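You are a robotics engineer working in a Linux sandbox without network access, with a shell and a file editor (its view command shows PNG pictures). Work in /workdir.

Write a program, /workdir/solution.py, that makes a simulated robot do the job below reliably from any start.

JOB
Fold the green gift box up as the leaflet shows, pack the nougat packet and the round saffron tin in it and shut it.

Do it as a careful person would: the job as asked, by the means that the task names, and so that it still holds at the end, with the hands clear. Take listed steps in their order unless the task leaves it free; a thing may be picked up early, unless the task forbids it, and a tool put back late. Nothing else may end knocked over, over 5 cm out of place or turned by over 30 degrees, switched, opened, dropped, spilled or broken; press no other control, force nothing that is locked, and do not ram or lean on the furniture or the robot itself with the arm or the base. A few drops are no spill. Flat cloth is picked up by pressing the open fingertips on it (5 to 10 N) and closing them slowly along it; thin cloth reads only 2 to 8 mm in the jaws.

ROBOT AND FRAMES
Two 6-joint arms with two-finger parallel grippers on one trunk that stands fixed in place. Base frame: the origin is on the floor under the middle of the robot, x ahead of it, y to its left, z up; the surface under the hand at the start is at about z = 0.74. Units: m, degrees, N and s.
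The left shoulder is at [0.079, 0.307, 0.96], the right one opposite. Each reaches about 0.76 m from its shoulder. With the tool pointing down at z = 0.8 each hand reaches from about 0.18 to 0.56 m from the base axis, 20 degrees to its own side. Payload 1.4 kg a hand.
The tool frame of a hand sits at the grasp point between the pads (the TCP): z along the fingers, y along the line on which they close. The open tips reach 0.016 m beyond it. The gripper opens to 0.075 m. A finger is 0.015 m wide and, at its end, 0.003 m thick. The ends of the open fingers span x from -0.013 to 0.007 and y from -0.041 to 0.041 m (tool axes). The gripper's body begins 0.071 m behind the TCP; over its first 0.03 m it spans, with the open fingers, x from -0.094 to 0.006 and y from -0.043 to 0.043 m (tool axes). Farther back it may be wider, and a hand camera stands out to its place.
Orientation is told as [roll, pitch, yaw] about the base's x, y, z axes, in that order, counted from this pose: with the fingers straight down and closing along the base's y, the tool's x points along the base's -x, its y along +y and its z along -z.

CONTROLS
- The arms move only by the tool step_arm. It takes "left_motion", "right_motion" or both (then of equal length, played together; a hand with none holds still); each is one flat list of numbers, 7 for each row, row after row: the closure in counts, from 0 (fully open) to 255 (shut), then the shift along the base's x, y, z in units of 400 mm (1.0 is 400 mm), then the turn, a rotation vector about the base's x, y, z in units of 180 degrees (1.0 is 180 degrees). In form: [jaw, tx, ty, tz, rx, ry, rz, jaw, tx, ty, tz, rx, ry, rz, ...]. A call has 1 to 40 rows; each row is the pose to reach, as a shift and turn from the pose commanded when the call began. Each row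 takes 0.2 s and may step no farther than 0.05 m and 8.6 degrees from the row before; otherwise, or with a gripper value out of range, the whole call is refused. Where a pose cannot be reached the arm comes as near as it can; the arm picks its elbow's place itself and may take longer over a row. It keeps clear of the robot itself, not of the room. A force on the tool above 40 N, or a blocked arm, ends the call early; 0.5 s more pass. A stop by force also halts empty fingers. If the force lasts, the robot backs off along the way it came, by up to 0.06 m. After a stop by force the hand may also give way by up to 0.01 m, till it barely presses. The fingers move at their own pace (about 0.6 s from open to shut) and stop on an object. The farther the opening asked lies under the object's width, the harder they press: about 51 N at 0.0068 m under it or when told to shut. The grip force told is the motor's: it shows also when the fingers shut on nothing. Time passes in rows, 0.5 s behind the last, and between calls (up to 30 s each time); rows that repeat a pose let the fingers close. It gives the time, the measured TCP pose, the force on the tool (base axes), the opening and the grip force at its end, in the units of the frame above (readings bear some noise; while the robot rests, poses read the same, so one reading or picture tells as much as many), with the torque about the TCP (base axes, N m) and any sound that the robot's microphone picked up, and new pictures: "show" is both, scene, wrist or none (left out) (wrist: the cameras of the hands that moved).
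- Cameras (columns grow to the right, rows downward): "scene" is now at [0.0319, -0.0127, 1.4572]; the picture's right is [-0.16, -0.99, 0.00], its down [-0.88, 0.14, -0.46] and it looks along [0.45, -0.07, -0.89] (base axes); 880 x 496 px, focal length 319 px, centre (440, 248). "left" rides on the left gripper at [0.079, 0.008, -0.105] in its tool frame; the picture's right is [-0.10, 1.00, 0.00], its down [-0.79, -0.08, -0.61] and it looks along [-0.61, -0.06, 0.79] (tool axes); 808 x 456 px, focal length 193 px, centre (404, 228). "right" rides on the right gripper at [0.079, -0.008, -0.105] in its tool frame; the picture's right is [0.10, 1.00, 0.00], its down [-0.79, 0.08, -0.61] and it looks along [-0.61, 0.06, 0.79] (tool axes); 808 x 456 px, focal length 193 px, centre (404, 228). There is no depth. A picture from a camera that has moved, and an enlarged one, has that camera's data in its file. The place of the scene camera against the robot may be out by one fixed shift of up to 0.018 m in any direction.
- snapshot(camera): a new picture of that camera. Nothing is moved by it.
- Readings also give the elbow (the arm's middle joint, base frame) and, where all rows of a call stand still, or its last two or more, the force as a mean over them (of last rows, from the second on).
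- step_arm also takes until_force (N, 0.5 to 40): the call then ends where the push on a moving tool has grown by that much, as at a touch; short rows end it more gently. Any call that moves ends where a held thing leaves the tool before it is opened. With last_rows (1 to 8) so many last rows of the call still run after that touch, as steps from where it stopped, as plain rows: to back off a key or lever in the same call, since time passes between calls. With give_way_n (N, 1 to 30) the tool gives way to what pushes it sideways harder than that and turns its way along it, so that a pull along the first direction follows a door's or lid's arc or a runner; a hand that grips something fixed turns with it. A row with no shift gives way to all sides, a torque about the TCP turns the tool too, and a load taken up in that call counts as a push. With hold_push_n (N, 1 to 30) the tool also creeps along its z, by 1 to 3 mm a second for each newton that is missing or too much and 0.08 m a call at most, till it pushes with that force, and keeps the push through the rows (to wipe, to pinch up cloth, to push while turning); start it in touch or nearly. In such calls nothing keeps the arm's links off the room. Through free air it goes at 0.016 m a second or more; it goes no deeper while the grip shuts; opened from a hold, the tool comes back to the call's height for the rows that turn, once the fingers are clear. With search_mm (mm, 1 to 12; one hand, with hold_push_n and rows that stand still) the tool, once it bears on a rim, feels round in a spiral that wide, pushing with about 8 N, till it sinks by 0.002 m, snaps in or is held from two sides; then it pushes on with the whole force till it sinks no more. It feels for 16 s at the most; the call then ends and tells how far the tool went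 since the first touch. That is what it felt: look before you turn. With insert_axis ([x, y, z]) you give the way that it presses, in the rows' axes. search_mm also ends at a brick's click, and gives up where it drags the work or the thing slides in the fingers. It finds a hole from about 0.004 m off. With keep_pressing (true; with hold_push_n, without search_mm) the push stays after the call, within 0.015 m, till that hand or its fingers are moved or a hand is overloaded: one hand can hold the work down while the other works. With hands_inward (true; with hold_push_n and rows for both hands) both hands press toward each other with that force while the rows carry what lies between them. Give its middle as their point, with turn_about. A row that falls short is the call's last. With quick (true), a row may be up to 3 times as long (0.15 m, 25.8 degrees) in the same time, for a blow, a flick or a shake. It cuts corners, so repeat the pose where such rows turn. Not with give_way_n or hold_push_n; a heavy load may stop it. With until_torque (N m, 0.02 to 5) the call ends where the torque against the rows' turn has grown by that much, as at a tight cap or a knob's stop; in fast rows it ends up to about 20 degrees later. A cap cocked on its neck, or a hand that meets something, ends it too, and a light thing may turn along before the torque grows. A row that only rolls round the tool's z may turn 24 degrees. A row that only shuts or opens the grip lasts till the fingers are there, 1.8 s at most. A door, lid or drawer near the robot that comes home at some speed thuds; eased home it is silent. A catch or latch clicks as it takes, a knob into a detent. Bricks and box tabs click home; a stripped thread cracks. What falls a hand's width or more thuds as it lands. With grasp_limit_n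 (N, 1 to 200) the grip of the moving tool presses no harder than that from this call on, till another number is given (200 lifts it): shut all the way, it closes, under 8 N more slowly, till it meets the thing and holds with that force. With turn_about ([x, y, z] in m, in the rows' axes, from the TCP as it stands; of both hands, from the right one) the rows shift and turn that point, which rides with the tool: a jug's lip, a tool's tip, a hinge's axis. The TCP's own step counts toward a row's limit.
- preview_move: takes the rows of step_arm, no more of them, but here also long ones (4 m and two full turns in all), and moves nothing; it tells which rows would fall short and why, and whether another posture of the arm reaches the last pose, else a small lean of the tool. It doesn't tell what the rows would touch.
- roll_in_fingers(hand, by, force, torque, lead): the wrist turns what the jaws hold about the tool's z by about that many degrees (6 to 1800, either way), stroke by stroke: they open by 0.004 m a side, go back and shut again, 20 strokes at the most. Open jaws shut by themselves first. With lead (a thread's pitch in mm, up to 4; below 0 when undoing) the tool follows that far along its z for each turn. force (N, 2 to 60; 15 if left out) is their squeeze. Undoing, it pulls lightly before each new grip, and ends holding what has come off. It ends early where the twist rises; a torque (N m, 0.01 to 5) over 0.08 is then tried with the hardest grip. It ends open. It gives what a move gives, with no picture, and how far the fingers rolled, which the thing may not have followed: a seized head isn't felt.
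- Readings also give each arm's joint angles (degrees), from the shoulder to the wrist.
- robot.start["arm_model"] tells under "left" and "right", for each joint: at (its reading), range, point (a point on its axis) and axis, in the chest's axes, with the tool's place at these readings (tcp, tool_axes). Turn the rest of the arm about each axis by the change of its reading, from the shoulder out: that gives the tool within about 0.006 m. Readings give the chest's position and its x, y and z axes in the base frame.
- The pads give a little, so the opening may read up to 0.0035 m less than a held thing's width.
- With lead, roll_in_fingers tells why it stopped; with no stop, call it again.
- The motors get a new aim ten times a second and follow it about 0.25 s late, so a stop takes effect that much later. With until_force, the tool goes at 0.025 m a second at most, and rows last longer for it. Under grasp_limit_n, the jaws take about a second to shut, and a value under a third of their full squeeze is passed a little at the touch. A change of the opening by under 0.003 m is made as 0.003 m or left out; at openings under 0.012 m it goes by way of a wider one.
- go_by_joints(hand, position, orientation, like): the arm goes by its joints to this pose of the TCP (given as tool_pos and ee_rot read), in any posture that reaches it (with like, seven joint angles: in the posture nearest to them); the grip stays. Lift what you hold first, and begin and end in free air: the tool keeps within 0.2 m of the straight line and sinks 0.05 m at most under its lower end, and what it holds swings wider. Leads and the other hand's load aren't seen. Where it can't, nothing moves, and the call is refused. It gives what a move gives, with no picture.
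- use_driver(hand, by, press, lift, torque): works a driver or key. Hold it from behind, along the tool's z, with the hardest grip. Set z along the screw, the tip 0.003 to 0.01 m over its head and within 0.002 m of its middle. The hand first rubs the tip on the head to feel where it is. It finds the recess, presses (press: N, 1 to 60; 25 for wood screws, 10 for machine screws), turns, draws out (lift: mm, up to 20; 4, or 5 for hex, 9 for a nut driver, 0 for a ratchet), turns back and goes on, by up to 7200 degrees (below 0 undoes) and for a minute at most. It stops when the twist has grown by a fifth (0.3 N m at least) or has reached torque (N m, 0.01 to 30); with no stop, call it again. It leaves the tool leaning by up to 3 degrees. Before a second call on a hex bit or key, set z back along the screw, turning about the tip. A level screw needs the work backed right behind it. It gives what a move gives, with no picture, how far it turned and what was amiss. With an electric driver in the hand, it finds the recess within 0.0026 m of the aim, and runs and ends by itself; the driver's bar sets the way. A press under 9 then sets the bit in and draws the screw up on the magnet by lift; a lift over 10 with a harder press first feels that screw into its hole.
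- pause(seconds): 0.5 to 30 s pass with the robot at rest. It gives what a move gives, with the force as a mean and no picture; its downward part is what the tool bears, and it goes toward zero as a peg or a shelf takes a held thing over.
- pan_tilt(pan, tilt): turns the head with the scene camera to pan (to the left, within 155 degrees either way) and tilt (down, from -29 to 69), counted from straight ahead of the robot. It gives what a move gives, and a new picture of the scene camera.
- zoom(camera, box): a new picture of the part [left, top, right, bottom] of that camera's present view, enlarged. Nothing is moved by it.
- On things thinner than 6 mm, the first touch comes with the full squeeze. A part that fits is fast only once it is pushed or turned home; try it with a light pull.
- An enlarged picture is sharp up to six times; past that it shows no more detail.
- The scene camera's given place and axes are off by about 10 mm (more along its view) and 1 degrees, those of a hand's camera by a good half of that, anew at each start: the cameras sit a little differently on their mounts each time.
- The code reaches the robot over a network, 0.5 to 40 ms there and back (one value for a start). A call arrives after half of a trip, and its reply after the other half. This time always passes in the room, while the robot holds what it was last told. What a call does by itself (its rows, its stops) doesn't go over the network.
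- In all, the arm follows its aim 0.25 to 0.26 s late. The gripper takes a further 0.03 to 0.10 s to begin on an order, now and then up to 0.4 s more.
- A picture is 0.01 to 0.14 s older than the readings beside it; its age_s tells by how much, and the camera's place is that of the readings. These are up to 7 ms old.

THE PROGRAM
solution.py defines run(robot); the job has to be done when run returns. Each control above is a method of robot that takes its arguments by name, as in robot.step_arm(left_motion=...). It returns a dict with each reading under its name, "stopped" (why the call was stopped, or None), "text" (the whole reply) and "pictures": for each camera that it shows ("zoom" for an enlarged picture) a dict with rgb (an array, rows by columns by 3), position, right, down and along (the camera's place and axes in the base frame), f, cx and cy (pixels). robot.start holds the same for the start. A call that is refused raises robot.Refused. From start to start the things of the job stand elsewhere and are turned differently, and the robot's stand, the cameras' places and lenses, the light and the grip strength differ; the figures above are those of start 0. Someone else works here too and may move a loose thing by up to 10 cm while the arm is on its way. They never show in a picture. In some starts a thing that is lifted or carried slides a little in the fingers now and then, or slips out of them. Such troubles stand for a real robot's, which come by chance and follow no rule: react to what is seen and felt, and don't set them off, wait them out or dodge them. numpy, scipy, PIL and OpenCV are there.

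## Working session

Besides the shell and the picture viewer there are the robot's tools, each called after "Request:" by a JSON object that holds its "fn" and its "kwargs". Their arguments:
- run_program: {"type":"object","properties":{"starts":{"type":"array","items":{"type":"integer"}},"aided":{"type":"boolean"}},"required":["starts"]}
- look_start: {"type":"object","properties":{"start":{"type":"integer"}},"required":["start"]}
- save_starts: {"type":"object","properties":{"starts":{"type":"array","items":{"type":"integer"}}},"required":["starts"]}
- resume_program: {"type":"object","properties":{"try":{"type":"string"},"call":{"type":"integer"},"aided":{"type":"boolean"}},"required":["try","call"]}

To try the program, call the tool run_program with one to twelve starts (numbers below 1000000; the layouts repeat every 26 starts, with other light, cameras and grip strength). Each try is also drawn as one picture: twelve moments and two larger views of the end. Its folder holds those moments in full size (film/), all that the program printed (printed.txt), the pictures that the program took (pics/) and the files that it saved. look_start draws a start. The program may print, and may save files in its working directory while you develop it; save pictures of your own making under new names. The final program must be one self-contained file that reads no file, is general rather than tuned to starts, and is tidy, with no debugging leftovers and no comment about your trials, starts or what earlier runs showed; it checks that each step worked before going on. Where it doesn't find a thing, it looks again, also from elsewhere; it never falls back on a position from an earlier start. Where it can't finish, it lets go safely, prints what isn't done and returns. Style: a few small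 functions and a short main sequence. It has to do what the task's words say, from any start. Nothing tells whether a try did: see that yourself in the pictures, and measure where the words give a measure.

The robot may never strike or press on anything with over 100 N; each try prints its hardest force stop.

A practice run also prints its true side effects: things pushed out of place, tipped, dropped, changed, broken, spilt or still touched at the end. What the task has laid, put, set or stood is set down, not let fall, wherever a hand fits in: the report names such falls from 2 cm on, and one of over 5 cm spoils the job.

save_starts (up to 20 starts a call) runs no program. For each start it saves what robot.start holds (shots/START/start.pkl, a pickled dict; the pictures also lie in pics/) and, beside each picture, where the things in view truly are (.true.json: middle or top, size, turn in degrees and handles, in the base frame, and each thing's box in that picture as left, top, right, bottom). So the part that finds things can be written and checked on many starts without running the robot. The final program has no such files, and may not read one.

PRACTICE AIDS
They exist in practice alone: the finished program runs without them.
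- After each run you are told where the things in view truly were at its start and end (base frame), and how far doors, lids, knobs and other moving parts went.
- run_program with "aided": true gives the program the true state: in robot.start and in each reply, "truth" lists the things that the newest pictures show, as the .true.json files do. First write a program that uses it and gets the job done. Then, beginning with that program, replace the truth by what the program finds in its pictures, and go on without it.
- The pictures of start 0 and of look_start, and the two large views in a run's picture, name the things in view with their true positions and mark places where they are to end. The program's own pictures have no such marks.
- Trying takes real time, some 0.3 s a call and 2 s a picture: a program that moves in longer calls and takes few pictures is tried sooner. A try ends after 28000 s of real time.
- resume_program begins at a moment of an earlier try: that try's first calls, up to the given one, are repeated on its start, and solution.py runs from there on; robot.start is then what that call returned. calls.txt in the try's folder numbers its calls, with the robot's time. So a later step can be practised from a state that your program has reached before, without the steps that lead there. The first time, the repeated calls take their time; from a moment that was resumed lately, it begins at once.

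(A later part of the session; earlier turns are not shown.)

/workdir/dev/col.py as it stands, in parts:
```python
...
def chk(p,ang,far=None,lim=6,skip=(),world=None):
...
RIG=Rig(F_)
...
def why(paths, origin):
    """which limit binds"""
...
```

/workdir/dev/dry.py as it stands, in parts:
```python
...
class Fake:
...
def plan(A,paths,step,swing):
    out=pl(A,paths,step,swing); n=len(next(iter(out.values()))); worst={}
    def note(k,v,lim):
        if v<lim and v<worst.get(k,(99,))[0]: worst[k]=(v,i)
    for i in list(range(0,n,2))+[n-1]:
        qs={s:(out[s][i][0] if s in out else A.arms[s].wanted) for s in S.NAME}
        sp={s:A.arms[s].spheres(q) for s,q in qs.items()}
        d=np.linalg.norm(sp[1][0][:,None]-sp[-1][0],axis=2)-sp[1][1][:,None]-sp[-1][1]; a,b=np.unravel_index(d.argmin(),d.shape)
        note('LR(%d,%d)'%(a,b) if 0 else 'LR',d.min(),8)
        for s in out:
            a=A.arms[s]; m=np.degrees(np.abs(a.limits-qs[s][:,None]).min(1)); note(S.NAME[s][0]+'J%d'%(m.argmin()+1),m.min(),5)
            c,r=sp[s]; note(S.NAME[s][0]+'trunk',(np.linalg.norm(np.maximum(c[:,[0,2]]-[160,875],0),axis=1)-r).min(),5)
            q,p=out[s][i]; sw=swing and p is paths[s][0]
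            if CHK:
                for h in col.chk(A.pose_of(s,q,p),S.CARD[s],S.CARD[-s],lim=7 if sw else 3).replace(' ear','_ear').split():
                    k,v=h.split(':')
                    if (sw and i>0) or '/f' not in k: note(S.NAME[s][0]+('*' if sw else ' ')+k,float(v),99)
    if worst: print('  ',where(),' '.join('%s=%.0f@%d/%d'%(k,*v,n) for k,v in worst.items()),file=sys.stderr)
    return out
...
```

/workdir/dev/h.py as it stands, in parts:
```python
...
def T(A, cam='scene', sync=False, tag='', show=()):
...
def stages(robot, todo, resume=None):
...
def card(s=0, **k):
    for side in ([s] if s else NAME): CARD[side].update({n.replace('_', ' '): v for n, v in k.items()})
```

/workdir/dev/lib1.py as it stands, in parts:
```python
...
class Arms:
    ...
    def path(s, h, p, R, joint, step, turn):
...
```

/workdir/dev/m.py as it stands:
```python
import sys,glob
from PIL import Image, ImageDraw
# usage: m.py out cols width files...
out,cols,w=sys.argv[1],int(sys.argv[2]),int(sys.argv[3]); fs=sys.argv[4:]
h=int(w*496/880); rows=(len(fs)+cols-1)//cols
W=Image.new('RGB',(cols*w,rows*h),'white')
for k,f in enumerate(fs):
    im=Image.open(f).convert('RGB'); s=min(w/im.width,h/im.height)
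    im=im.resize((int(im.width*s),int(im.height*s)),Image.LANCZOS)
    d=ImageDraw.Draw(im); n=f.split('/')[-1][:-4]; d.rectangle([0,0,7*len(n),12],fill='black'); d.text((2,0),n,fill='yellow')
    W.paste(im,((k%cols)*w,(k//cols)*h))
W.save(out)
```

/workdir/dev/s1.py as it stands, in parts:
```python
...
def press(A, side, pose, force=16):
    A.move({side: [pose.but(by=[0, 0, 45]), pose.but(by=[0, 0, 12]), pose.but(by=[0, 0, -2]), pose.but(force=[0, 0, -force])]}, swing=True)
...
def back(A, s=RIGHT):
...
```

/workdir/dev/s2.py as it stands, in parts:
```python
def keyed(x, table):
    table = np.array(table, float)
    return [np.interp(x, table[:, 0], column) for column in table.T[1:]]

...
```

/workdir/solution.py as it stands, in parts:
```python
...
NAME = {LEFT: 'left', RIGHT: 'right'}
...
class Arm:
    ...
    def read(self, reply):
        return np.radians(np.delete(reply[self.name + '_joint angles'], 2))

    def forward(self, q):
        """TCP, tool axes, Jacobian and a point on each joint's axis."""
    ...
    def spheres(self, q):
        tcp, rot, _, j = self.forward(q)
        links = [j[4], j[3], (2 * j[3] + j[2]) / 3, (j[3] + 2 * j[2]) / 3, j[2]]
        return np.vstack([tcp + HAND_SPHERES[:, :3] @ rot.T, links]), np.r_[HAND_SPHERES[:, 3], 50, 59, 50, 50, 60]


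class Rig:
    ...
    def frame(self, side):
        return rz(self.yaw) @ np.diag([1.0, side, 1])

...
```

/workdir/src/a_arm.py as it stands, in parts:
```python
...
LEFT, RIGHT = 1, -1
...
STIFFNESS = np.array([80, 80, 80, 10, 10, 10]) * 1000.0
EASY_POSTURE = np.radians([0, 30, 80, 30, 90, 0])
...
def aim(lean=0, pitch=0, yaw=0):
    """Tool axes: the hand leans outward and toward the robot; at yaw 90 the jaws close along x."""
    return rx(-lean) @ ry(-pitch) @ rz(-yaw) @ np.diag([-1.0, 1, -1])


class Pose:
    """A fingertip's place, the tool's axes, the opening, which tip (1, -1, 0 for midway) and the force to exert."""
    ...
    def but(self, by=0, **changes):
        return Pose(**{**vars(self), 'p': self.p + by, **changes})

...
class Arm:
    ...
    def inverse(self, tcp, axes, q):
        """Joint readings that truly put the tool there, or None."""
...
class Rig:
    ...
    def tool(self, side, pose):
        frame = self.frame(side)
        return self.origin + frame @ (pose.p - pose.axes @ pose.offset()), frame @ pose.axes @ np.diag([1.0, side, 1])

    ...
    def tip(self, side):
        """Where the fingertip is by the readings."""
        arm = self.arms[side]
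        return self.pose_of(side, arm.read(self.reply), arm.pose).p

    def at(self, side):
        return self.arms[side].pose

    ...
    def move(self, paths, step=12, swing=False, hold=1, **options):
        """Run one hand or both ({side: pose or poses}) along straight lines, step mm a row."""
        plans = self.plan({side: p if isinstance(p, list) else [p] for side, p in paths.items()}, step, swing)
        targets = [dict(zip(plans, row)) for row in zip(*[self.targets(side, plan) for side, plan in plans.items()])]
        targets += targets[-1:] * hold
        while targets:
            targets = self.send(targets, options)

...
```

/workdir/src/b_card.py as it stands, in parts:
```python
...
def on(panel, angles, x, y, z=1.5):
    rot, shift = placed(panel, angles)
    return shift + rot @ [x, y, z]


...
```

Request:
{"fn": "resume_program", "kwargs": {"try": "096_start0", "call": 430, "aided": true}}

```text
start 0: the program ran to its end; ended at 851 s after 28 calls; force stops 0; side effects: none; picture: runs/097_start0/film.png
truly, at the start (base frame, m): green gift box middle [0.345, 0.05, 0.741], turned -90.0 degrees; nougat packet middle [0.385, -0.315, 0.756], turned -75.0 degrees; green gift box inside top [0.349, 0.05, 0.743], turned -90.0 degrees; round saffron tin middle [0.296, -0.338, 0.756], turned -75.0 degrees; sweets board middle [0.339, -0.327, 0.744], turned -75.0 degrees; green gift box left inner wall middle [0.345, 0.238, 0.741], turned to 0.0 degrees (shut 90.0, open 0.0); green gift box left wall top middle [0.345, 0.206, 0.741], turned to 0.0 degrees (shut 90.0, open 0.0); green gift box right inner wall middle [0.345, -0.138, 0.741], turned to 0.0 degrees (shut 90.0, open 0.0); green gift box left outer wall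 middle [0.345, 0.173, 0.741], turned to -0.0 degrees (shut 90.0, open 0.0); green gift box right wall top middle [0.345, -0.106, 0.741], turned to 0.0 degrees (shut 90.0, open 0.0); green gift box left front ear middle [0.26, 0.165, 0.741], turned to -0.0 degrees (shut 90.0, open 0.0); green gift box right outer wall middle [0.345, -0.073, 0.741], turned to -0.0 degrees (shut 90.0, open 0.0); green gift box left back ear middle [0.43, 0.165, 0.741], turned to 0.0 degrees (shut 90.0, open 0.0); green gift box right back ear middle [0.43, -0.065, 0.741], turned to 0.0 degrees (shut 90.0, open 0.0); green gift box right front ear middle [0.26, -0.065, 0.741], turned to -0.0 degrees (shut 90.0, open 0.0); green gift box right lid wing middle [0.516, -0.054, 0.741], turned to 0.0 degrees (shut 90.0, open 0.0)
truly, at the end (base frame, m): green gift box middle [0.388, 0.116, 0.741], turned -93.0 degrees; green gift box right wall top middle [0.384, 0.026, 0.801], turned to 78.1 degrees (shut 90.0, open 0.0); green gift box right outer wall middle [0.384, 0.023, 0.771], turned to 89.7 degrees (shut 90.0, open 0.0); green gift box right inner wall middle [0.384, 0.03, 0.773], turned to 101.1 degrees (shut 90.0, open 0.0); green gift box right front ear middle [0.352, 0.028, 0.77], turned to 89.5 degrees (shut 90.0, open 0.0); green gift box right lid wing middle [0.385, 0.039, 0.777], turned to 103.3 degrees (shut 90.0, open 0.0); green gift box lid middle [0.389, 0.116, 0.798], turned to 91.5 degrees (shut 90.0, open 0.0); green gift box back wall middle [0.444, 0.113, 0.771], turned to 90.9 degrees (shut 90.0, open 0.0); green gift box tuck flap middle [0.335, 0.119, 0.77], turned to 88.0 degrees (shut 90.0, open 0.0); green gift box front wall middle [0.332, 0.119, 0.771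], turned to 89.3 degrees (shut 90.0, open 0.0); green gift box left wall top middle [0.393, 0.206, 0.801], turned to 81.8 degrees (shut 90.0, open 0.0); green gift box left outer wall middle [0.393, 0.209, 0.771], turned to 89.6 degrees (shut 90.0, open 0.0); green gift box left front ear middle [0.361, 0.208, 0.77], turned to 89.5 degrees (shut 90.0, open 0.0); green gift box left inner wall middle [0.393, 0.202, 0.772], turned to 97.4 degrees (shut 90.0, open 0.0); green gift box left lid wing middle [0.393, 0.195, 0.777], turned to 96.5 degrees (shut 90.0, open 0.0); sweets board middle [0.339, -0.327, 0.744], turned -75.0 degrees
truly, parts that move: green gift box left inner wall turns from 90 (shut) to 0 (open) degrees: 0 at the start, 0 to 97.5 on the way, 97.4 at the end; green gift box left wall top turns from 90 (shut) to 0 (open) degrees: 0 at the start, 0 to 81.8 on the way, 81.8 at the end; green gift box right inner wall turns from 90 (shut) to 0 (open) degrees: 0 at the start, 0 to 101.1 on the way, 101.1 at the end; green gift box left outer wall turns from 90 (shut) to 0 (open) degrees: -0 at the start, -0 to 89.6 on the way, 89.6 at the end; green gift box right wall top turns from 90 (shut) to 0 (open) degrees: 0 at the start, 0 to 78.2 on the way, 78.1 at the end; green gift box left front ear turns from 90 (shut) to 0 (open) degrees: -0 at the start, -0 to 89.5 on the way, 89.5 at the end; green gift box right outer wall turns from 90 (shut) to 0 (open) degrees: -0 at the start, -0 to 89.7 on the way, 89.7 at the end; green gift box left back ear turns from 90 (shut) to 0 (open) degrees: 0 at the start, 0 to 0 on the way, 0 at the end
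T432  BW=91 FW=90 L=34 LIW=97 LLW=97 LWT=82 RFE=90 RIW=101 RLW=172 ROW=90 RWT=78 TF=2 | l(0,2,0) w10 r(2,2,-2) w4
T434 30 L=37 TF=30 box (2,1,1) 1 tilt 0 | l(-13,4,-7) w25 r(4,2,-3) w4
T436 60 TF=49 box (2,1,0) 1 tilt 0 | l(-12,5,-4) w41 r(0,0,-4) w4
T438 90 TF=77 box (2,1,0) 0 tilt 0 | l(-7,5,-5) w47 r(-2,-1,-4) w4
T440 108 TF=108 box (2,1,0) 0 tilt 0 | l(1,6,-8) w47 r(-2,-1,-2) w4
T442  L=36 TF=118 box (2,2,0) 0 tilt 0 | l(0,4,-4) w35 r(1,0,-2) w4
T445  RLW=103 TF=115 box (2,1,0) 0 tilt 0 | l(-1,3,-4) w36 r(-1,1,-1) w30
T447  L=58 LFE=90 TF=112 box (1,2,0) 1 tilt 0 | l(-4,2,-3) w37 r(-2,1,-1) w30
T449  L=80 LOW=90 TF=98 box (0,3,0) 1 tilt 0 | l(-11,6,-11) w36 r(-2,1,-1) w30
T451  L=82 TF=96 box (-2,3,0) 1 tilt 0 | l(-10,9,-13) w66 r(-3,0,-1) w30
T453  L=92 TF=88 box (-2,3,0) 1 tilt 0 | l(-10,10,-9) w69 r(-3,1,-2) w30
T455  box (-2,3,0) 1 tilt 0 | l(0,0,-1) w69 r(-2,1,-1) w30
T458  box (-2,3,0) 1 tilt 0 | r(-2,1,-1) w30
== shut ends at call 458
```

```bash
cd /workdir && python3 dev/m.py pics/a.png 3 500 $(ls runs/097_start0/pics/*.png | tail -6)
```

```text
(no output)
```

View /workdir/pics/a.png

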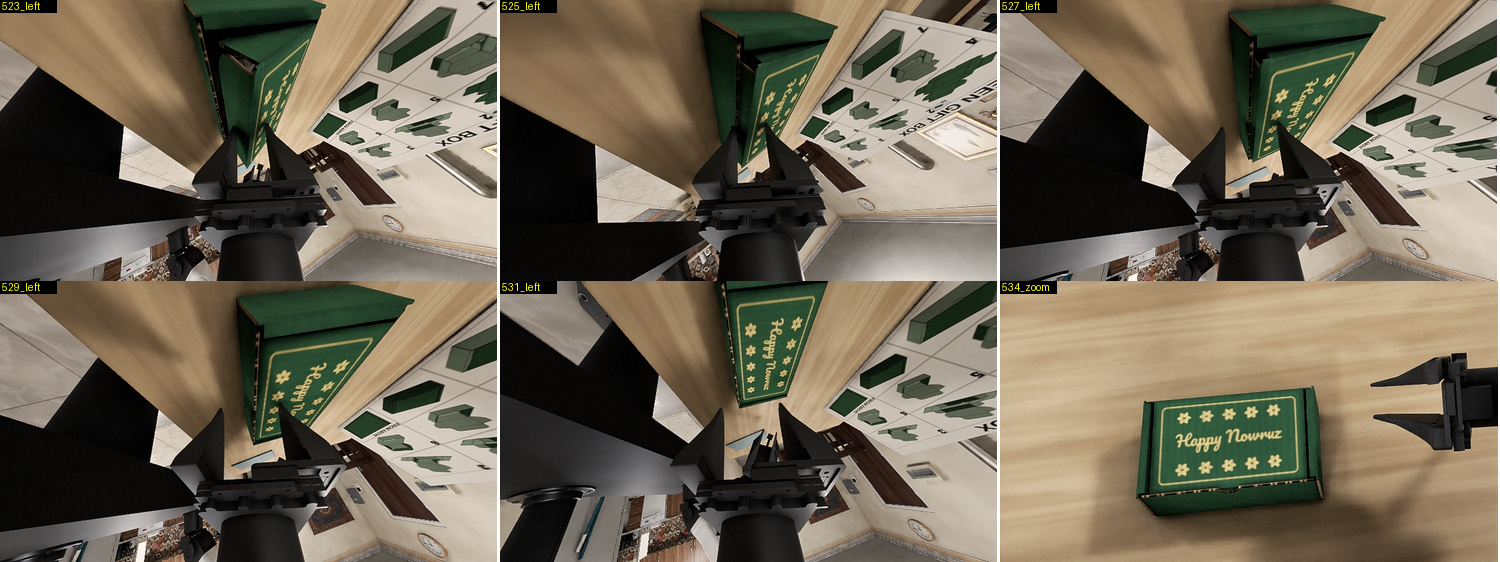

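```bash
cd /workdir && for r in 049 064 060; do echo "--- $r"; cut -c1-150 runs/${r}_start0/printed.txt | head -24; done; for r in 050 051 052 053 054 055 056 057 058 059; do echo "--- $r"; grep -o "FW=[-0-9]*\|[RL]FE=[-0-9]*\|FAILED.\{0,50\}\|== [a-z_]*" runs/${r}_start0/printed.txt | tr '\n' ' ' | cut -c1-330; echo; done
```

```text
--- 049
T15  box [4. 0. 1.] 0.0 tilt 0 | l[-8.  6. -3.] w0 r[-1. -1. -1.] w0
T19 up RBE=20 box [0. 2. 1.] 3.0 tilt 0 | l[-9.  6. -3.] w0 r[  5. -10.  -1.] w70
T21  RBE=6 box [0. 3. 1.] 3.0 tilt 0 | l[-9.  6. -3.] w0 r[ 4. -4.  2.] w40
T29 up RBE=32 box [0. 1. 1.] 1.0 tilt 0 | l[-9.  6. -2.] w0 r[  4. -12.   3.] w70
T31  RBE=25 box [0. 1. 1.] 1.0 tilt 0 | l[-9.  6. -2.] w0 r[ 5. -4. -0.] w42
T34  RBE=42 box [0. 0. 2.] 0.0 tilt 0 | l[-9.  6. -2.] w0 r[-0. -0. -2.] w2
T36  BW=47 RBE=42 box [-1.  0.  1.] 0.0 tilt 0 | l[-10.   6.  -3.] w0 r[-1.  1.  1.] w2
T40  BW=18 RBE=21 box [-1.  0.  1.] 0.0 tilt 0 | l[-10.   7.  -3.] w0 r[ 0. -1. -1.] w30
== backear ends at call 40
T42  BW=18 RBE=21 box [1. 0. 1.] 0.0 tilt 0 | l[-10.   6.  -3.] w0 r[-2. -1. -3.] w60
T44  BW=18 L=2 RBE=21 RLW=26 box [1. 1. 1.] 1.0 tilt 0 | l[-10.   7.  -2.] w0 r[ 3. -1. -3.] w2
T46  BW=38 L=5 RBE=21 RLW=22 box [1. 1. 1.] 1.0 tilt 0 right lid wing@[141. -98.  82.] | l[-10.   6.  -3.] w0 r[ 6.  0. -4.] w2
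T48  BW=82 L=8 RBE=21 RLW=3 box [1. 1. 1.] 1.0 tilt 0 right lid wing@[  66. -101.  116.] | l[-10.   7.  -2.] w0 r[ 8.  4. -0.] w2
T50  BW=105 L=17 RBE=21 RLW=-8 ROW=-4 RWT=3 box [1. 1. 3.] 1.0 tilt 1 right lid wing@[  17. -101.  110.] | l[-10.   6.  -2.] w0 r[12.  3.  7.] w2
T52  BW=106 L=16 RBE=19 RLW=-8 ROW=-4 RWT=3 box [1. 1. 3.] 1.0 tilt 1 | l[ 0.  1. -3.] w0 r[10.  3.  6.] w2
T54  L=11 RLW=-15 box [-11.  10.   1.] 4.0 tilt 0 right lid wing@[-34. -95.  78.] | l[-0. -1. -3.] w0 r[ 2. -1.  7.] w2
T56  L=12 RBE=-5 RLW=-16 box [-8. 20.  1.] 6.0 tilt 0 right lid wing@[-31. -86.  72.] | l[ 0. -0. -2.] w0 r[11. -9. 22.] w2
T58  BW=84 L=6 RBE=4 RLW=2 box [-9.  7.  2.] 3.0 tilt 1 right lid wing@[ 57. -95. 116.] | l[ 0. -0. -2.] w0 r[ 2. -0. -2.] w2
T61  L=6 RBE=4 RLW=2 box [-10.   7.   1.] 3.0 tilt 0 | l[ 0. -0. -2.] w0 r[ 0. -1. -1.] w50
== back ends at call 61
--- 064
T44  BW=97 L=19 RBE=21 RLW=-10 box [0. 0. 2.] 0.0 tilt 0 | l[-10.   6.  -3.] w0 r[ 1. -1.  3.] w2
T48  BW=128 L=19 RLW=-17 box [-8. -2.  2.] 2.0 tilt 0 | l[-2. -0. -1.] w0 r[-6.  2.  1.] w2
T50  BW=148 L=-20 LBE=-27 RBE=-28 RLW=-13 box [-6.  0.  1.] 3.0 tilt 0 | l[-2.  1.  0.] w0 r[-4. -0.  5.] w2
T55  BW=162 L=-19 LBE=-77 RBE=-77 RLW=-3 box [-6.  0.  1.] 3.0 tilt 0 | l[-5.  1. -7.] w0 r[ 1. -2. -0.] w60
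T57  BW=97 L=-18 LBE=-41 RBE=-41 RLW=-3 box [-9. -2.  1.] 2.0 tilt 0 | l[-4.  0. -2.] w0 r[ 1. -2. -0.] w60
T59  L=-18 LBE=-41 RBE=-41 RLW=-3 box [-9. -1.  1.] 3.0 tilt 0 | l[-1.  1. -4.] w0 r[ 2. -2. -0.] w60
T61  LBE=-41 RBE=-41 RLW=-3 box [-9. -1.  1.] 3.0 tilt 0 | l[-2. -1.  0.] w0 r[-1.  1.  0.] w60
== back ends at call 61
T65  BW=88 L=-18 LBE=-41 RBE=-41 RLW=-3 box [-18.   0.   1.] 2.0 tilt 0 | l[ 3. -1. -0.] w70 r[-0.  1.  2.] w60
T69  BW=88 L=-18 LBE=-41 RBE=-41 RLW=-3 box [-9. -1.  1.] 2.0 tilt 0 | l[ 1. -1.  1.] w70 r[-1.  1.  2.] w60
T73  BW=88 L=-18 LBE=-41 RBE=-41 RLW=-3 box [-2. -2.  1.] 2.0 tilt 0 | l[ 1. -0.  0.] w70 r[-0.  0.  3.] w60
T76  BW=88 L=-18 LBE=-41 RBE=-41 box [0. 0. 1.] 0.0 tilt 0 | l[-6.  1. -1.] w70 r[0. 0. 4.] w60
T80 up BW=88 LBE=-41 RFE=18 box [0. 0. 1.] 0.0 tilt 0 | l[-6.  1. -1.] w70 r[ 0. -5. -2.] w71
T82  BW=88 LBE=-41 RFE=7 box [0. 1. 1.] 0.0 tilt 0 | l[-6.  1. -1.] w70 r[-4.  0.  0.] w40
T90 up BW=88 LBE=-41 RFE=30 box [0. 0. 1.] 0.0 tilt 0 | l[-6.  2. -1.] w70 r[ 3. -9.  1.] w70
T92  BW=88 LBE=-41 RFE=20 box [0. 0. 1.] 0.0 tilt 0 | l[-7.  2. -1.] w70 r[-5.  2. -3.] w40
T95  BW=88 LBE=-41 RFE=46 box [0. 0. 1.] 0.0 tilt 0 | l[-7.  2. -1.] w70 r[ 2. -1. -0.] w2
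T97  BW=88 FW=47 LBE=-41 RBE=-41 RFE=46 box [0. 0. 1.] 0.0 tilt 0 | l[-7.  2. -1.] w70 r[-1.  3. -5.] w2
== frontear ends at call 97
T100  BW=88 FW=44 RBE=-41 RFE=44 RLW=-3 box [-1.  4.  4.] 2.0 tilt 3 | l[-2.  1. -2.] w40 r[0. 0. 1.] w2
T105  BW=89 FW=105 LBE=-32 RBE=-40 RFE=24 RLW=-3 ROW=-5 RWT=2 box [22. -6.  5.] -1.0 tilt 2 | l[15. -6. -3.] w2 r[-1.  0. -2.] w41
T110  LBE=-32 RBE=-40 RFE=24 RLW=-3 box [-6.  2.  1.] 0.0 tilt 0 | l[-2. -2. -1.] w40 r[1. 1. 0.] w41
== front ends at call 110
T112  BW=88 FW=53 L=-18 LBE=-32 RBE=-40 RLW=-3 box [ 2. -1.  1.] 0.0 tilt 0 | l[-7.  2. -2.] w0 r[1. 2. 0.] w41
--- 060
T44  BW=97 L=19 RBE=21 RLW=-10 box [0. 0. 2.] 0.0 tilt 0 | l[-10.   6.  -3.] w0 r[ 1. -1.  2.] w2
T48  BW=132 L=13 RLW=-17 box [-9. -3.  1.] 2.0 tilt 0 | l[-2. -0. -1.] w0 r[-9.  3. -2.] w2
T50  BW=148 L=-20 LBE=-27 RBE=-28 RLW=-13 box [-7.  0.  1.] 2.0 tilt 0 | l[-2.  1.  0.] w0 r[-4. -0.  5.] w2
T55  BW=161 L=-19 LBE=-74 RBE=-74 RLW=-4 box [-7.  0.  1.] 2.0 tilt 0 | l[-6.  1. -6.] w0 r[ 0. -1. -2.] w60
T58  L=-17 LBE=-37 RBE=-37 RLW=-4 box [-10.  -1.   1.] 2.0 tilt 0 | l[-4.  1. -2.] w0 r[ 1. -1. -2.] w60
T60  LBE=-37 RBE=-37 RLW=-4 box [-10.  -1.   1.] 2.0 tilt 0 | l[-0. -1.  0.] w0 r[-1.  2. -1.] w60
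== back ends at call 60
T64  BW=83 L=-18 LBE=-37 RBE=-37 RLW=-4 box [-19.   2.   1.] 1.0 tilt 0 | l[ 2. -1. -1.] w70 r[-1.  2.  0.] w60
T68  BW=83 L=-18 LBE=-37 RBE=-37 RLW=-4 box [-10.   1.   1.] 0.0 tilt 0 | l[ 1. -0. -0.] w70 r[-0.  2.  1.] w60
T72  BW=83 L=-18 LBE=-37 RBE=-37 RLW=-4 box [-2.  0.  1.] -1.0 tilt 0 | l[ 3. -1.  0.] w70 r[0. 2. 2.] w60
T75  BW=83 L=-18 LBE=-37 RBE=-37 box [0. 0. 1.] 0.0 tilt 0 | l[-6.  1. -1.] w70 r[0. 1. 3.] w60
T79 up BW=83 LBE=-37 RFE=19 box [0. 0. 1.] 0.0 tilt 0 | l[-6.  1. -1.] w70 r[-0. -5. -1.] w71
T81  BW=83 LBE=-37 RFE=7 box [0. 1. 1.] 0.0 tilt 0 | l[-6.  2. -1.] w70 r[-3. -0.  1.] w40
T89 up BW=83 LBE=-37 RFE=32 box [0. 0. 1.] 0.0 tilt 0 | l[-7.  2. -2.] w70 r[  4. -10.   3.] w70
T91  BW=83 LBE=-37 RFE=22 box [0. 0. 1.] 0.0 tilt 0 | l[-7.  2. -2.] w70 r[-3.  0. -2.] w39
T94  BW=83 LBE=-37 RFE=46 box [0. 0. 2.] 0.0 tilt 0 | l[-7.  2. -2.] w70 r[ 1. -1.  0.] w2
T96  BW=83 FW=46 LBE=-37 RBE=-37 RFE=46 box [0. 0. 1.] 0.0 tilt 0 | l[-6.  2. -2.] w70 r[-1.  2. -4.] w2
== frontear ends at call 96
T99  BW=83 FW=44 RBE=-36 RFE=44 RLW=-4 box [-1.  4.  4.] 1.0 tilt 3 | l[-1.  1. -2.] w40 r[ 0. -0. -0.] w2
T104  BW=87 FW=106 LBE=-29 RBE=-32 RFE=24 RLW=-4 ROW=-6 RWT=3 box [20. -5.  5.] -1.0 tilt 2 | l[13. -4. -4.] w2 r[0. 0. 0.] w40
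T109  LBE=-29 RBE=-32 RFE=24 RLW=-4 box [-7.  4.  1.] 0.0 tilt 0 | l[-2. -1. -0.] w40 r[1. 1. 0.] w40
== front ends at call 109
T111  BW=86 FW=53 L=-18 LBE=-29 RBE=-32 RLW=-4 box [ 1. -1.  1.] 0.0 tilt 0 | l[-7.  1. -2.] w0 r[1. 1. 0.] w40
T113  BW=86 FW=37 LBE=-29 RFE=-4 box [-1.  0.  1.] 0.0 tilt 0 | l[-7.  1. -2.] w0 r[4. 2. 1.] w0
--- 050
RFE=17 RFE=21 RFE=45 FW=47 RFE=47 == frontear FW=45 RFE=44 FW=50 RFE=44 FW=108 RFE=24 FW=55 RFE=24 FW=45 RFE=24 FW=44 RFE=24 FW=44 RFE=24 == front 

--- 051
== back RFE=19 RFE=20 RFE=45 FW=46 RFE=46 == frontear FW=44 RFE=44 FW=46 RFE=44 FW=77 RFE=24 FW=79 RFE=24 FW=78 RFE=24 FW=96 RFE=24 FW=53 RFE=24 FW=53 RFE=24 == front 

--- 052
== back RFE=18 RFE=8 RFE=31 RFE=23 RFE=45 FW=46 RFE=46 == frontear FW=44 RFE=44 FW=106 RFE=24 RFE=24 == front FW=53 FW=53 RFE=24 FW=92 RFE=24 FW=109 RFE=23 FW=114 RFE=22 FW=134 FW=70 RFE=10 == crease 

--- 053
FW=70 RFE=10 FW=70 RFE=10 FW=78 RFE=59 FW=61 RFE=116 FW=56 RFE=159 FW=56 RFE=86 FW=56 FW=56 RFE=86 FW=56 RFE=86 FW=56 RFE=85 FW=54 RFE=66 == ears_r FW=54 RFE=66 FW=54 RFE=66 FW=54 RFE=66 FW=54 == flap_up FW=54 RFE=66 FW=54 RFE=66 FW=54 RFE=66 FW=54 RFE=66 FW=54 RFE=66 FW=54 RFE=57 FW=54 RFE=64 FW=55 RFE=66 FW=55 RFE=66 == roll 

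--- 054
FW=70 RFE=10 FW=81 RFE=10 FW=70 RFE=10 FW=95 RFE=10 FW=70 RFE=10 FW=107 RFE=9 FW=70 RFE=10 FW=106 RFE=9 FW=70 RFE=10 FW=126 FW=70 RFE=9 FW=124 FW=70 RFE=9 FW=135 FW=74 RFE=9 == probe 

--- 055
== back RFE=17 RFE=18 RFE=46 FW=47 RFE=46 == frontear FW=44 RFE=44 FW=106 RFE=24 RFE=24 == front FW=53 FW=103 RFE=23 FW=110 RFE=23 FW=116 RFE=22 FW=116 RFE=3 FW=65 RFE=12 == crease 

--- 056
FW=70 RFE=10 FW=136 LFE=-3 RFE=-2 FW=142 LFE=-14 RFE=-16 FW=146 LFE=-27 RFE=-27 FW=159 LFE=-70 RFE=-70 FW=161 LFE=-79 RFE=-79 FW=162 LFE=-79 RFE=-79 FW=95 LFE=-43 RFE=-43 == probe 

--- 057
== back RFE=17 RFE=7 RFE=29 RFE=22 RFE=45 FW=46 RFE=46 FW=20 RFE=23 == frontear FW=20 RFE=23 FW=17 RFE=19 FW=50 RFE=19 FW=23 RFE=19 FW=21 RFE=4 FW=21 RFE=14 == front FAILED the right hand cannot reach [-36.  30.  47.] [('c 

--- 058
== back FAILED the right hand cannot reach [-24. 169.  99.] [('p 

--- 059
== probe 
```

```bash
cd /workdir && for r in 070 071 072 073 074 075 076 077 078 080; do echo "--- $r $(grep -o 'stages(robot.*' runs/${r}_start0/solution.py | tail -1)"; grep -o "FW=[-0-9.]*\|FAILED.\{0,50\}" runs/${r}_start0/printed.txt | tr '\n' ' ' | cut -c1-230; echo; done; ./b.sh src/a_arm.py src/b_card.py dev/h.py dev/s1.py dev/s2.py dev/s3.py dev/x1_front.py; python3 dev/dry.py 130 210
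```

```text
--- 070 stages(robot, [capture, roll3, click], ('069_start0', 'stand'))
FW=78 FW=79 FW=91 FW=86 FW=84 FW=92 FW=92 FW=92 FW=92 FW=92 FW=92 FW=92 FW=91 FW=91 FW=91 FAILED a move ended early: stopped in row 2 (right hand) 

--- 071 stages(robot, [roll4, click], ('070_start0', 'capture'))
FW=92 FW=92 FW=91 FW=91 FW=91 FW=91 FW=92 FW=92 

--- 072 stages(robot, [click], ('070_start0', 'roll3'))
FW=91 FW=91 FW=91 FW=91 FW=91 FW=91 FW=92 FW=92 

--- 073 stages(robot, [wipe], ('070_start0', 'roll3'))
FW=91 FW=91 FW=91 FW=91 FW=91 FW=91 FW=92 

--- 074 stages(robot, [wipe], ('070_start0', 'roll3'))
FW=91.4 FW=89.3 FW=89.3 FW=89.3 FW=89.3 FW=88.4 FW=88.4 FW=88.4 FW=88.4 FW=86.6 

--- 075 stages(robot, [peek], ('070_start0', 'roll3'))
FW=91.4 

--- 076 stages(robot, [roll5, click], ('070_start0', 'capture'))
FW=85.4 FW=85.4 FW=83.5 FW=82.7 FW=82.7 FW=82.7 FW=82.7 FW=82.7 FW=82.7 FW=82.8 FW=82.8 FW=82.8 FW=82.8 FW=82.8 FW=82.8 FW=82.8 

--- 077 stages(robot, [click], ('076_start0', 'roll5'))
FW=82.8 FW=82.8 FW=82.8 FW=82.8 FW=82.8 FW=82.8 FW=82.8 

--- 078 stages(robot, [seat, click], ('076_start0', 'roll5'))
FW=82.8 FAILED a move ended early: left hand out of reach, appro 

--- 080 stages(robot, [front], ('064_start0', 'back'))
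[385, 130.0, 740.0]
   front:718<stages:385 LR=-9@12/18
ok
[385, 210.0, 740.0]
   front:718<stages:385 LR=-8@10/16
ok
```

```bash
cd /workdir && cat > dev/x1.py <<'E'
def front_edge(angle, y=-23):
    deep, lean, pitch, push = keyed(angle, [(0, 1, 20, 6, 15), (12, 1.5, 20, 8, 15), (25, 3, 22, 14, 11), (40, 7, 26, 20, 7), (70, 12, 32, 24, 4)])
    axes = aim(lean, pitch, 90)
    return Pose(on('front', {'front': angle}, -116, y) + deep * axes[:, 2], axes, 30, -1, [push, 0, 0])

def front(A, s=LEFT):
    card(back=88, lid=-18, back_ear=-41); T(A, sync=True)
    hold = Pose([-2, 48, 3], aim(37, -2, 90), 48)
    edge = front_edge(0).but(force=(0, 0, 0)); tip = edge.but(by=[-7, 0, 0])
    A.move({s: tip.but(by=[0, 20, 40])}, swing=True, hold=0)
    press(A, -s, hold, 22); T(A, sync=True)
    A.move({s: [tip.but(by=[0, 0, 30]), tip.but(by=[0, 0, 8])]}, hold=0)
    A.move({s: [tip.but(by=[0, 0, -3]), tip.but(force=[0, 0, -2.5]), edge.but(force=[2.5, 0, -1.5]), edge.but(force=[7, 0, -2])]}, step=4); T(A, s)
    A.move({s: edge.but(force=[15, 0, -2]), -s: hold.but(force=[-6, 0, -22])}); T(A, s)
    A.move({s: [front_edge(a) for a in (0, 6, 12)]}, step=6); T(A, s)
    A.move({s: [front_edge(a) for a in (18, 25)]}, step=6); T(A, s)
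    A.move({s: [front_edge(a) for a in (32, 40)], -s: [hold.but(force=[-f, 0, -22]) for f in (3, 0)]}, step=6); T(A, s)
    A.move({s: [front_edge(a) for a in (50, 60, 70)]}, step=6); T(A, s)
    A.move({s: [front_edge(a).but(force=(0, 0, 0)) for a in (55, 40)]}, hold=0)
    A.move({s: A.at(s).back(45)}, hold=0); T(A, s); card(front=33)

def run(robot):
    stages(robot, [front], ('064_start0', 'back'))
E
./b.sh src/a_arm.py src/b_card.py dev/h.py dev/s1.py dev/s2.py dev/s3.py dev/x1.py; python3 dev/dry.py 130 210
```

```text
[385, 130.0, 740.0]
ok
[385, 210.0, 740.0]
ok
```

Request:
{"fn": "resume_program", "kwargs": {"try": "064_start0", "call": 61, "aided": true}}

```text
start 0: the program ran to its end; ended at 158 s after 10 calls; force stops 0; side effects: gift box is still touched; picture: runs/098_start0/film.png
truly, at the start (base frame, m): green gift box middle [0.345, 0.05, 0.741], turned -90.0 degrees; nougat packet middle [0.385, -0.315, 0.756], turned -75.0 degrees; green gift box inside top [0.349, 0.05, 0.743], turned -90.0 degrees; round saffron tin middle [0.296, -0.338, 0.756], turned -75.0 degrees; sweets board middle [0.339, -0.327, 0.744], turned -75.0 degrees; green gift box left inner wall middle [0.345, 0.238, 0.741], turned to 0.0 degrees (shut 90.0, open 0.0); green gift box left wall top middle [0.345, 0.206, 0.741], turned to 0.0 degrees (shut 90.0, open 0.0); green gift box right inner wall middle [0.345, -0.138, 0.741], turned to 0.0 degrees (shut 90.0, open 0.0); green gift box left outer wall middle [0.345, 0.173, 0.741], turned to -0.0 degrees (shut 90.0, open 0.0); green gift box right wall top middle [0.345, -0.106, 0.741], turned to 0.0 degrees (shut 90.0, open 0.0); green gift box left front ear middle [0.26, 0.165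, 0.741], turned to -0.0 degrees (shut 90.0, open 0.0); green gift box right outer wall middle [0.345, -0.073, 0.741], turned to -0.0 degrees (shut 90.0, open 0.0); green gift box left back ear middle [0.43, 0.165, 0.741], turned to 0.0 degrees (shut 90.0, open 0.0); green gift box right back ear middle [0.43, -0.065, 0.741], turned to 0.0 degrees (shut 90.0, open 0.0); green gift box right front ear middle [0.26, -0.065, 0.741], turned to -0.0 degrees (shut 90.0, open 0.0); green gift box right lid wing middle [0.516, -0.054, 0.741], turned to 0.0 degrees (shut 90.0, open 0.0)
truly, at the end (base frame, m): green gift box middle [0.375, 0.134, 0.741], turned -86.0 degrees; green gift box inside top [0.379, 0.135, 0.743], turned -86.0 degrees; green gift box front wall middle [0.29, 0.129, 0.742], turned to 0.0 degrees (shut 90.0, open 0.0); green gift box right outer wall middle [0.384, 0.012, 0.742], turned to 0.0 degrees (shut 90.0, open 0.0); green gift box back wall middle [0.431, 0.138, 0.771], turned to 92.1 degrees (shut 90.0, open 0.0); green gift box right back ear middle [0.454, 0.031, 0.77], turned to -40.8 degrees (shut 90.0, open 0.0); green gift box right front ear middle [0.299, 0.014, 0.742], turned to 0.0 degrees (shut 90.0, open 0.0); green gift box right wall top middle [0.386, -0.021, 0.742], turned to 1.2 degrees (shut 90.0, open 0.0); green gift box right lid wing middle [0.453, 0.036, 0.854], turned to -3.2 degrees (shut 90.0, open 0.0); green gift box right inner wall middle [0.388, -0.053, 0.743], turned to 0.8 degrees (shut 90.0, open 0.0); green gift box lid middle [0.445, 0.139, 0.853], turned to -18.1 degrees (shut 90.0, open 0.0); green gift box left front ear middle [0.283, 0.243, 0.742], turned to 1.3 degrees (shut 90.0, open 0.0); green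 gift box left outer wall middle [0.367, 0.257, 0.742], turned to 0.0 degrees (shut 90.0, open 0.0); green gift box left back ear middle [0.44, 0.248, 0.77], turned to -40.8 degrees (shut 90.0, open 0.0); green gift box left lid wing middle [0.438, 0.242, 0.854], turned to 0.0 degrees (shut 90.0, open 0.0); green gift box tuck flap middle [0.467, 0.14, 0.931], turned to 0.0 degrees (shut 90.0, open 0.0)
truly, parts that move: green gift box left inner wall turns from 90 (shut) to 0 (open) degrees: 0 at the start, 0 to 0 on the way, 0 at the end; green gift box left wall top turns from 90 (shut) to 0 (open) degrees: 0 at the start, 0 to 0.5 on the way, 0.5 at the end; green gift box right inner wall turns from 90 (shut) to 0 (open) degrees: 0 at the start, 0 to 0.8 on the way, 0.8 at the end; green gift box left outer wall turns from 90 (shut) to 0 (open) degrees: -0 at the start, -0 to 0.8 on the way, 0 at the end; green gift box right wall top turns from 90 (shut) to 0 (open) degrees: 0 at the start, 0 to 1.4 on the way, 1.2 at the end; green gift box left front ear turns from 90 (shut) to 0 (open) degrees: -0 at the start, -0 to 1.3 on the way, 1.3 at the end; green gift box right outer wall turns from 90 (shut) to 0 (open) degrees: -0 at the start, -1.5 to -0 on the way, 0 at the end; green gift box left back ear turns from 90 (shut) to 0 (open) degrees: 0 at the start, -76.9 to 0 on the way, -40.8 at the end
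T62  LBE=-41 LFE=1 RBE=-41 RLW=-3 | l(-2,-1,0) w0 r(-1,1,0) w60
T65  BW=92 L=-18 | l(-3,2,0) w30 r(-6,5,-4) w48
T68   | l(2,2,0) w30 r(-6,4,-4) w48
  !69 ['stops so far: 1', 'stopped in row 3 (left hand): the arm was blocked (hand on something outside); the commanded pose is now the measured one']
FAILED a move ended early: stopped in row 3 (left hand): the arm was blocked (hand on something outside); the commanded pose is now the measured one [('front', 695), ('move', 238)]
```

```bash
cd /workdir && sed -i 's/(0, 1, 20, 6, 15), (12, 1.5, 20, 8, 15), (25, 3, 22, 14, 11), (40, 7, 26, 20, 7)/(0, 1, 20, 8, 9), (12, 1.5, 20, 9, 9), (25, 3, 22, 14, 8), (40, 7, 26, 20, 6)/; s/edge.but(force=\[15, 0, -2\]), -s: hold.but(force=\[-6, 0, -22\])/edge.but(force=[9, 0, -2]), -s: hold.but(force=[-5, 0, -22])/' dev/x1.py; ./b.sh src/a_arm.py src/b_card.py dev/h.py dev/s1.py dev/s2.py dev/s3.py dev/x1.py
```

```text
(no output)
```

Request:
{"fn": "resume_program", "kwargs": {"try": "064_start0", "call": 61, "aided": true}}

```text
start 0: the program ran to its end; ended at 159 s after 12 calls; force stops 0; side effects: gift box is still touched; gift box front is still touched; picture: runs/099_start0/film.png
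truly, at the start (base frame, m): green gift box middle [0.345, 0.05, 0.741], turned -90.0 degrees; nougat packet middle [0.385, -0.315, 0.756], turned -75.0 degrees; green gift box inside top [0.349, 0.05, 0.743], turned -90.0 degrees; round saffron tin middle [0.296, -0.338, 0.756], turned -75.0 degrees; sweets board middle [0.339, -0.327, 0.744], turned -75.0 degrees; green gift box left inner wall middle [0.345, 0.238, 0.741], turned to 0.0 degrees (shut 90.0, open 0.0); green gift box left wall top middle [0.345, 0.206, 0.741], turned to 0.0 degrees (shut 90.0, open 0.0); green gift box right inner wall middle [0.345, -0.138, 0.741], turned to 0.0 degrees (shut 90.0, open 0.0); green gift box left outer wall middle [0.345, 0.173, 0.741], turned to -0.0 degrees (shut 90.0, open 0.0); green gift box right wall top middle [0.345, -0.106, 0.741], turned to 0.0 degrees (shut 90.0, open 0.0); green gift box left front ear middle [0.26, 0.165, 0.741], turned to -0.0 degrees (shut 90.0, open 0.0); green gift box right outer wall middle [0.345, -0.073, 0.741], turned to -0.0 degrees (shut 90.0, open 0.0); green gift box left back ear middle [0.43, 0.165, 0.741], turned to 0.0 degrees (shut 90.0, open 0.0); green gift box right back ear middle [0.43, -0.065, 0.741], turned to 0.0 degrees (shut 90.0, open 0.0); green gift box right front ear middle [0.26, -0.065, 0.741], turned to -0.0 degrees (shut 90.0, open 0.0); green gift box right lid wing middle [0.516, -0.054, 0.741], turned to 0.0 degrees (shut 90.0, open 0.0)
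truly, at the end (base frame, m): green gift box middle [0.376, 0.134, 0.741], turned -86.0 degrees; green gift box inside top [0.38, 0.134, 0.743], turned -86.0 degrees; green gift box front wall middle [0.29, 0.129, 0.741], turned to -0.0 degrees (shut 90.0, open 0.0); green gift box right outer wall middle [0.384, 0.011, 0.742], turned to 0.0 degrees (shut 90.0, open 0.0); green gift box back wall middle [0.431, 0.138, 0.771], turned to 92.3 degrees (shut 90.0, open 0.0); green gift box right back ear middle [0.454, 0.03, 0.77], turned to -40.8 degrees (shut 90.0, open 0.0); green gift box right front ear middle [0.299, 0.014, 0.742], turned to 0.0 degrees (shut 90.0, open 0.0); green gift box right wall top middle [0.386, -0.021, 0.742], turned to 1.2 degrees (shut 90.0, open 0.0); green gift box right lid wing middle [0.453, 0.035, 0.854], turned to -3.2 degrees (shut 90.0, open 0.0); green gift box lid middle [0.445, 0.139, 0.853], turned to -18.1 degrees (shut 90.0, open 0.0); green gift box right inner wall middle [0.388, -0.054, 0.743], turned to 0.8 degrees (shut 90.0, open 0.0); green gift box left front ear middle [0.284, 0.243, 0.742], turned to 1.3 degrees (shut 90.0, open 0.0); green gift box left outer wall middle [0.368, 0.257, 0.742], turned to 0.0 degrees (shut 90.0, open 0.0); green gift box left back ear middle [0.44, 0.247, 0.77], turned to -40.8 degrees (shut 90.0, open 0.0); green gift box left lid wing middle [0.438, 0.242, 0.854], turned to 0.0 degrees (shut 90.0, open 0.0); green gift box tuck flap middle [0.467, 0.14, 0.931], turned to 0.0 degrees (shut 90.0, open 0.0)
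truly, parts that move: green gift box left inner wall turns from 90 (shut) to 0 (open) degrees: 0 at the start, 0 to 0 on the way, 0 at the end; green gift box left wall top turns from 90 (shut) to 0 (open) degrees: 0 at the start, 0 to 0.5 on the way, 0.5 at the end; green gift box right inner wall turns from 90 (shut) to 0 (open) degrees: 0 at the start, 0 to 0.8 on the way, 0.8 at the end; green gift box left outer wall turns from 90 (shut) to 0 (open) degrees: -0 at the start, -0 to -0 on the way, 0 at the end; green gift box right wall top turns from 90 (shut) to 0 (open) degrees: 0 at the start, 0 to 1.2 on the way, 1.2 at the end; green gift box left front ear turns from 90 (shut) to 0 (open) degrees: -0 at the start, -0 to 1.3 on the way, 1.3 at the end; green gift box right outer wall turns from 90 (shut) to 0 (open) degrees: -0 at the start, -0 to -0 on the way, 0 at the end; green gift box left back ear turns from 90 (shut) to 0 (open) degrees: 0 at the start, -40.8 to 0 on the way, -40.8 at the end
T62  LBE=-41 LFE=1 RBE=-41 RLW=-3 | l(-2,-1,0) w0 r(-1,1,0) w60
T65  BW=92 L=-18 | l(-2,2,0) w30 r(-4,3,-3) w48
T68   | l(-8,4,0) w30 r(-5,4,-3) w48
T70   | l(4,2,1) w30 r(-10,3,-4) w48
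  !71 ['left hand out of reach, approached as far as the arm can: row 1 (row 1: the arm would meet the other arm; short by 0.006 m and 1.0 degrees)']
FAILED a move ended early: left hand out of reach, approached as far as the arm can: row 1 (row 1: the arm would meet the other arm; short by 0.006 m and 1.0 degrees) [('front', 696), ('move', 238)]
```

```bash
cd /workdir && python3 - <<'E'
s=open('dev/dry.py').read()
s=s.replace("""        sp={s:A.arms[s].spheres(q) for s,q in qs.items()}
""","""        ps={s:(out[s][i][1] if s in out else A.arms[s].pose) for s in S.NAME}
        ff={s:(0 if ps[s] is None else A.arms[s].forward(qs[s])[2][:3].T@A.frame(s)@ps[s].force/S.STIFFNESS) for s in qs}
        sp={s:A.arms[s].spheres(q+ff[s]) for s,q in qs.items()}
        for s in out:
            a=A.arms[s]; note(S.NAME[s][0]+'lead',60-np.linalg.norm(a.forward(qs[s]+ff[s])[0]-a.forward(qs[s])[0]),0)
""").replace("np.abs(a.limits-qs[s][:,None])","np.abs(a.limits-(qs[s]+ff[s])[:,None])").replace("d.min(),8)","d.min(),12)")
open('dev/dry.py','w').write(s)
E
python3 dev/dry.py 130 210; sed -i 's/edge.but(force=\[9, 0, -2\])/edge.but(force=[15, 0, -2])/' solution.py;  python3 dev/dry.py 130
```

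```text
[385, 130.0, 740.0]
   press:399<front:692 rlead=-69@28/29
   front:694<stages:385 LR=10@8/9
   front:695<stages:385 rlead=-94@2/3 LR=-6@2/3
   front:696<stages:385 llead=-3@0/5 LR=-14@4/5
   front:697<stages:385 LR=-11@0/3
   front:698<stages:385 rlead=-89@0/4 LR=-2@0/4
ok
[385, 210.0, 740.0]
   press:399<front:692 rlead=-91@26/27
   front:694<stages:385 LR=4@8/9
   front:695<stages:385 rlead=-112@2/3 LR=-11@2/3 llead=-9@2/3
   front:696<stages:385 llead=-15@0/5 LR=-14@0/5
   front:697<stages:385 llead=-9@0/3 LR=-8@0/3
   front:698<stages:385 rlead=-108@0/4 LR=3@0/4
ok
[385, 130.0, 740.0]
   press:399<front:692 rlead=-69@28/29
   front:694<stages:385 LR=10@8/9
   front:695<stages:385 rlead=-94@3/4 LR=-19@3/4 llead=-39@3/4
   front:696<stages:385 llead=-27@0/7 LR=-18@0/7
   front:697<stages:385 LR=-11@0/3
   front:698<stages:385 rlead=-89@0/4 LR=-2@0/4
ok
```

```bash
cd /workdir && cat >> dev/col.py <<'E'
def lr(paths, origin):
    """arm-arm room with and without the feed-forward"""
    RIG.origin=np.array([*origin,740.]); sp={}
    for s,p in paths.items():
        a=RIG.arms[s]; q=a.inverse(*RIG.tool(s,p),EASY_POSTURE)
        if q is None: return -99
        ff=a.forward(q)[2][:3].T@RIG.frame(s)@p.force/STIFFNESS
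        sp[s]=[a.spheres(q),a.spheres(q+ff)]
    return int(min((np.linalg.norm(sp[1][k][0][:,None]-sp[-1][k][0],axis=2)-sp[1][k][1][:,None]-sp[-1][k][1]).min() for k in (0,1)))
E
cat > /tmp/q.py <<'E'
import sys; sys.path.insert(0,'/workdir/dev')
from col import *
import itertools
def fe(angle,y,lean,pitch,push):
    axes=aim(lean,pitch,90); return Pose(on('front',{'front':angle},-116,y),axes,30,-1,[push,0,0])
ang={'back':92,'lid':-18,'back ear':-41}
for hy,hl in ((48,37),(65,37),(65,45)):
  hold=Pose([-2,hy,3],aim(hl,-2,90),48,force=[0,0,-20]); print('hold',hy,hl,chk(hold,ang,skip=('floor',)),[why({RIGHT:hold},(400,y)) for y in (130,210)])
  for y,lean in ((-23,20),(-23,35),(25,20),(25,35)):
    print('   ',y,lean,[min(lr({LEFT:fe(a,y,lean,p,f),RIGHT:hold},(400,yy)) for a,p,f in ((0,12,9),(25,16,8),(50,22,6))) for yy in (130,210)],[why({LEFT:fe(0,y,lean,15,0)},(400,yy)) for yy in (130,210)] if hy==48 else '')
E
python3 /tmp/q.py
```

```text
hold 48 37 table/f+:-1 back/f+:1 lid/f+:4 back ear/f+:2 table/f-:0 ['r J5:60 j3=88 tr180', 'r J2:56 j3=65 tr159']
    -23 20 [2, 2] ['l J3:30 j3=145 tr61', 'l J3:19 j3=156 tr61']
    -23 35 [11, 15] ['l J3:20 j3=155 tr58', 'l J3:14 j3=161 tr60']
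    25 20 [19, 19] ['l J3:23 j3=152 tr61', 'l J3:16 j3=159 tr61']
    25 35 [36, 36] ['l J3:16 j3=159 tr60', 'l J3:15 j3=160 tr60']
hold 65 37 table/f+:-1 table/f-:0 ['r J5:59 j3=92 tr182', 'r J2:59 j3=71 tr168']
    -23 20 [14, 14] 
    -23 35 [19, 19] 
    25 20 [27, 27] 
    25 35 [48, 48] 
hold 65 45 table/f+:-2 table/f-:-0 ['r J5:53 j3=99 tr174', 'r J5:57 j3=82 tr166']
    -23 20 [15, 15] 
    -23 35 [27, 27] 
    25 20 [37, 37] 
    25 35 [61, 61] 
```

```bash
cd /workdir && sed -i 's/(0, 1, 20, 8, 9), (12, 1.5, 20, 9, 9), (25, 3, 22, 14, 8), (40, 7, 26, 20, 6), (70, 12, 32, 24, 4)/(0, 1, 27, 12, 9), (12, 1.5, 27, 12, 9), (25, 3, 28, 16, 8), (40, 7, 30, 20, 6), (70, 12, 33, 24, 4)/; s/, -s: hold.but(force=\[-5, 0, -22\])//; s/, -s: \[hold.but(force=\[-f, 0, -22\]) for f in (3, 0)\]//; s/Pose(\[-2, 48, 3\], aim(37, -2, 90), 48)/Pose([-4, 66, 3], aim(42, -2, 90), 48)/; s/hold, 22/hold, 20/' dev/x1.py; ./b.sh src/a_arm.py src/b_card.py dev/h.py dev/s1.py dev/s2.py dev/s3.py dev/x1.py; sed -i "s/'lead',60-/'lead',130-/" dev/dry.py; python3 dev/dry.py 130 210
```

```text
[385, 130.0, 740.0]
ok
[385, 210.0, 740.0]
   press:399<front:692 rlead=-9@26/27
ok
```

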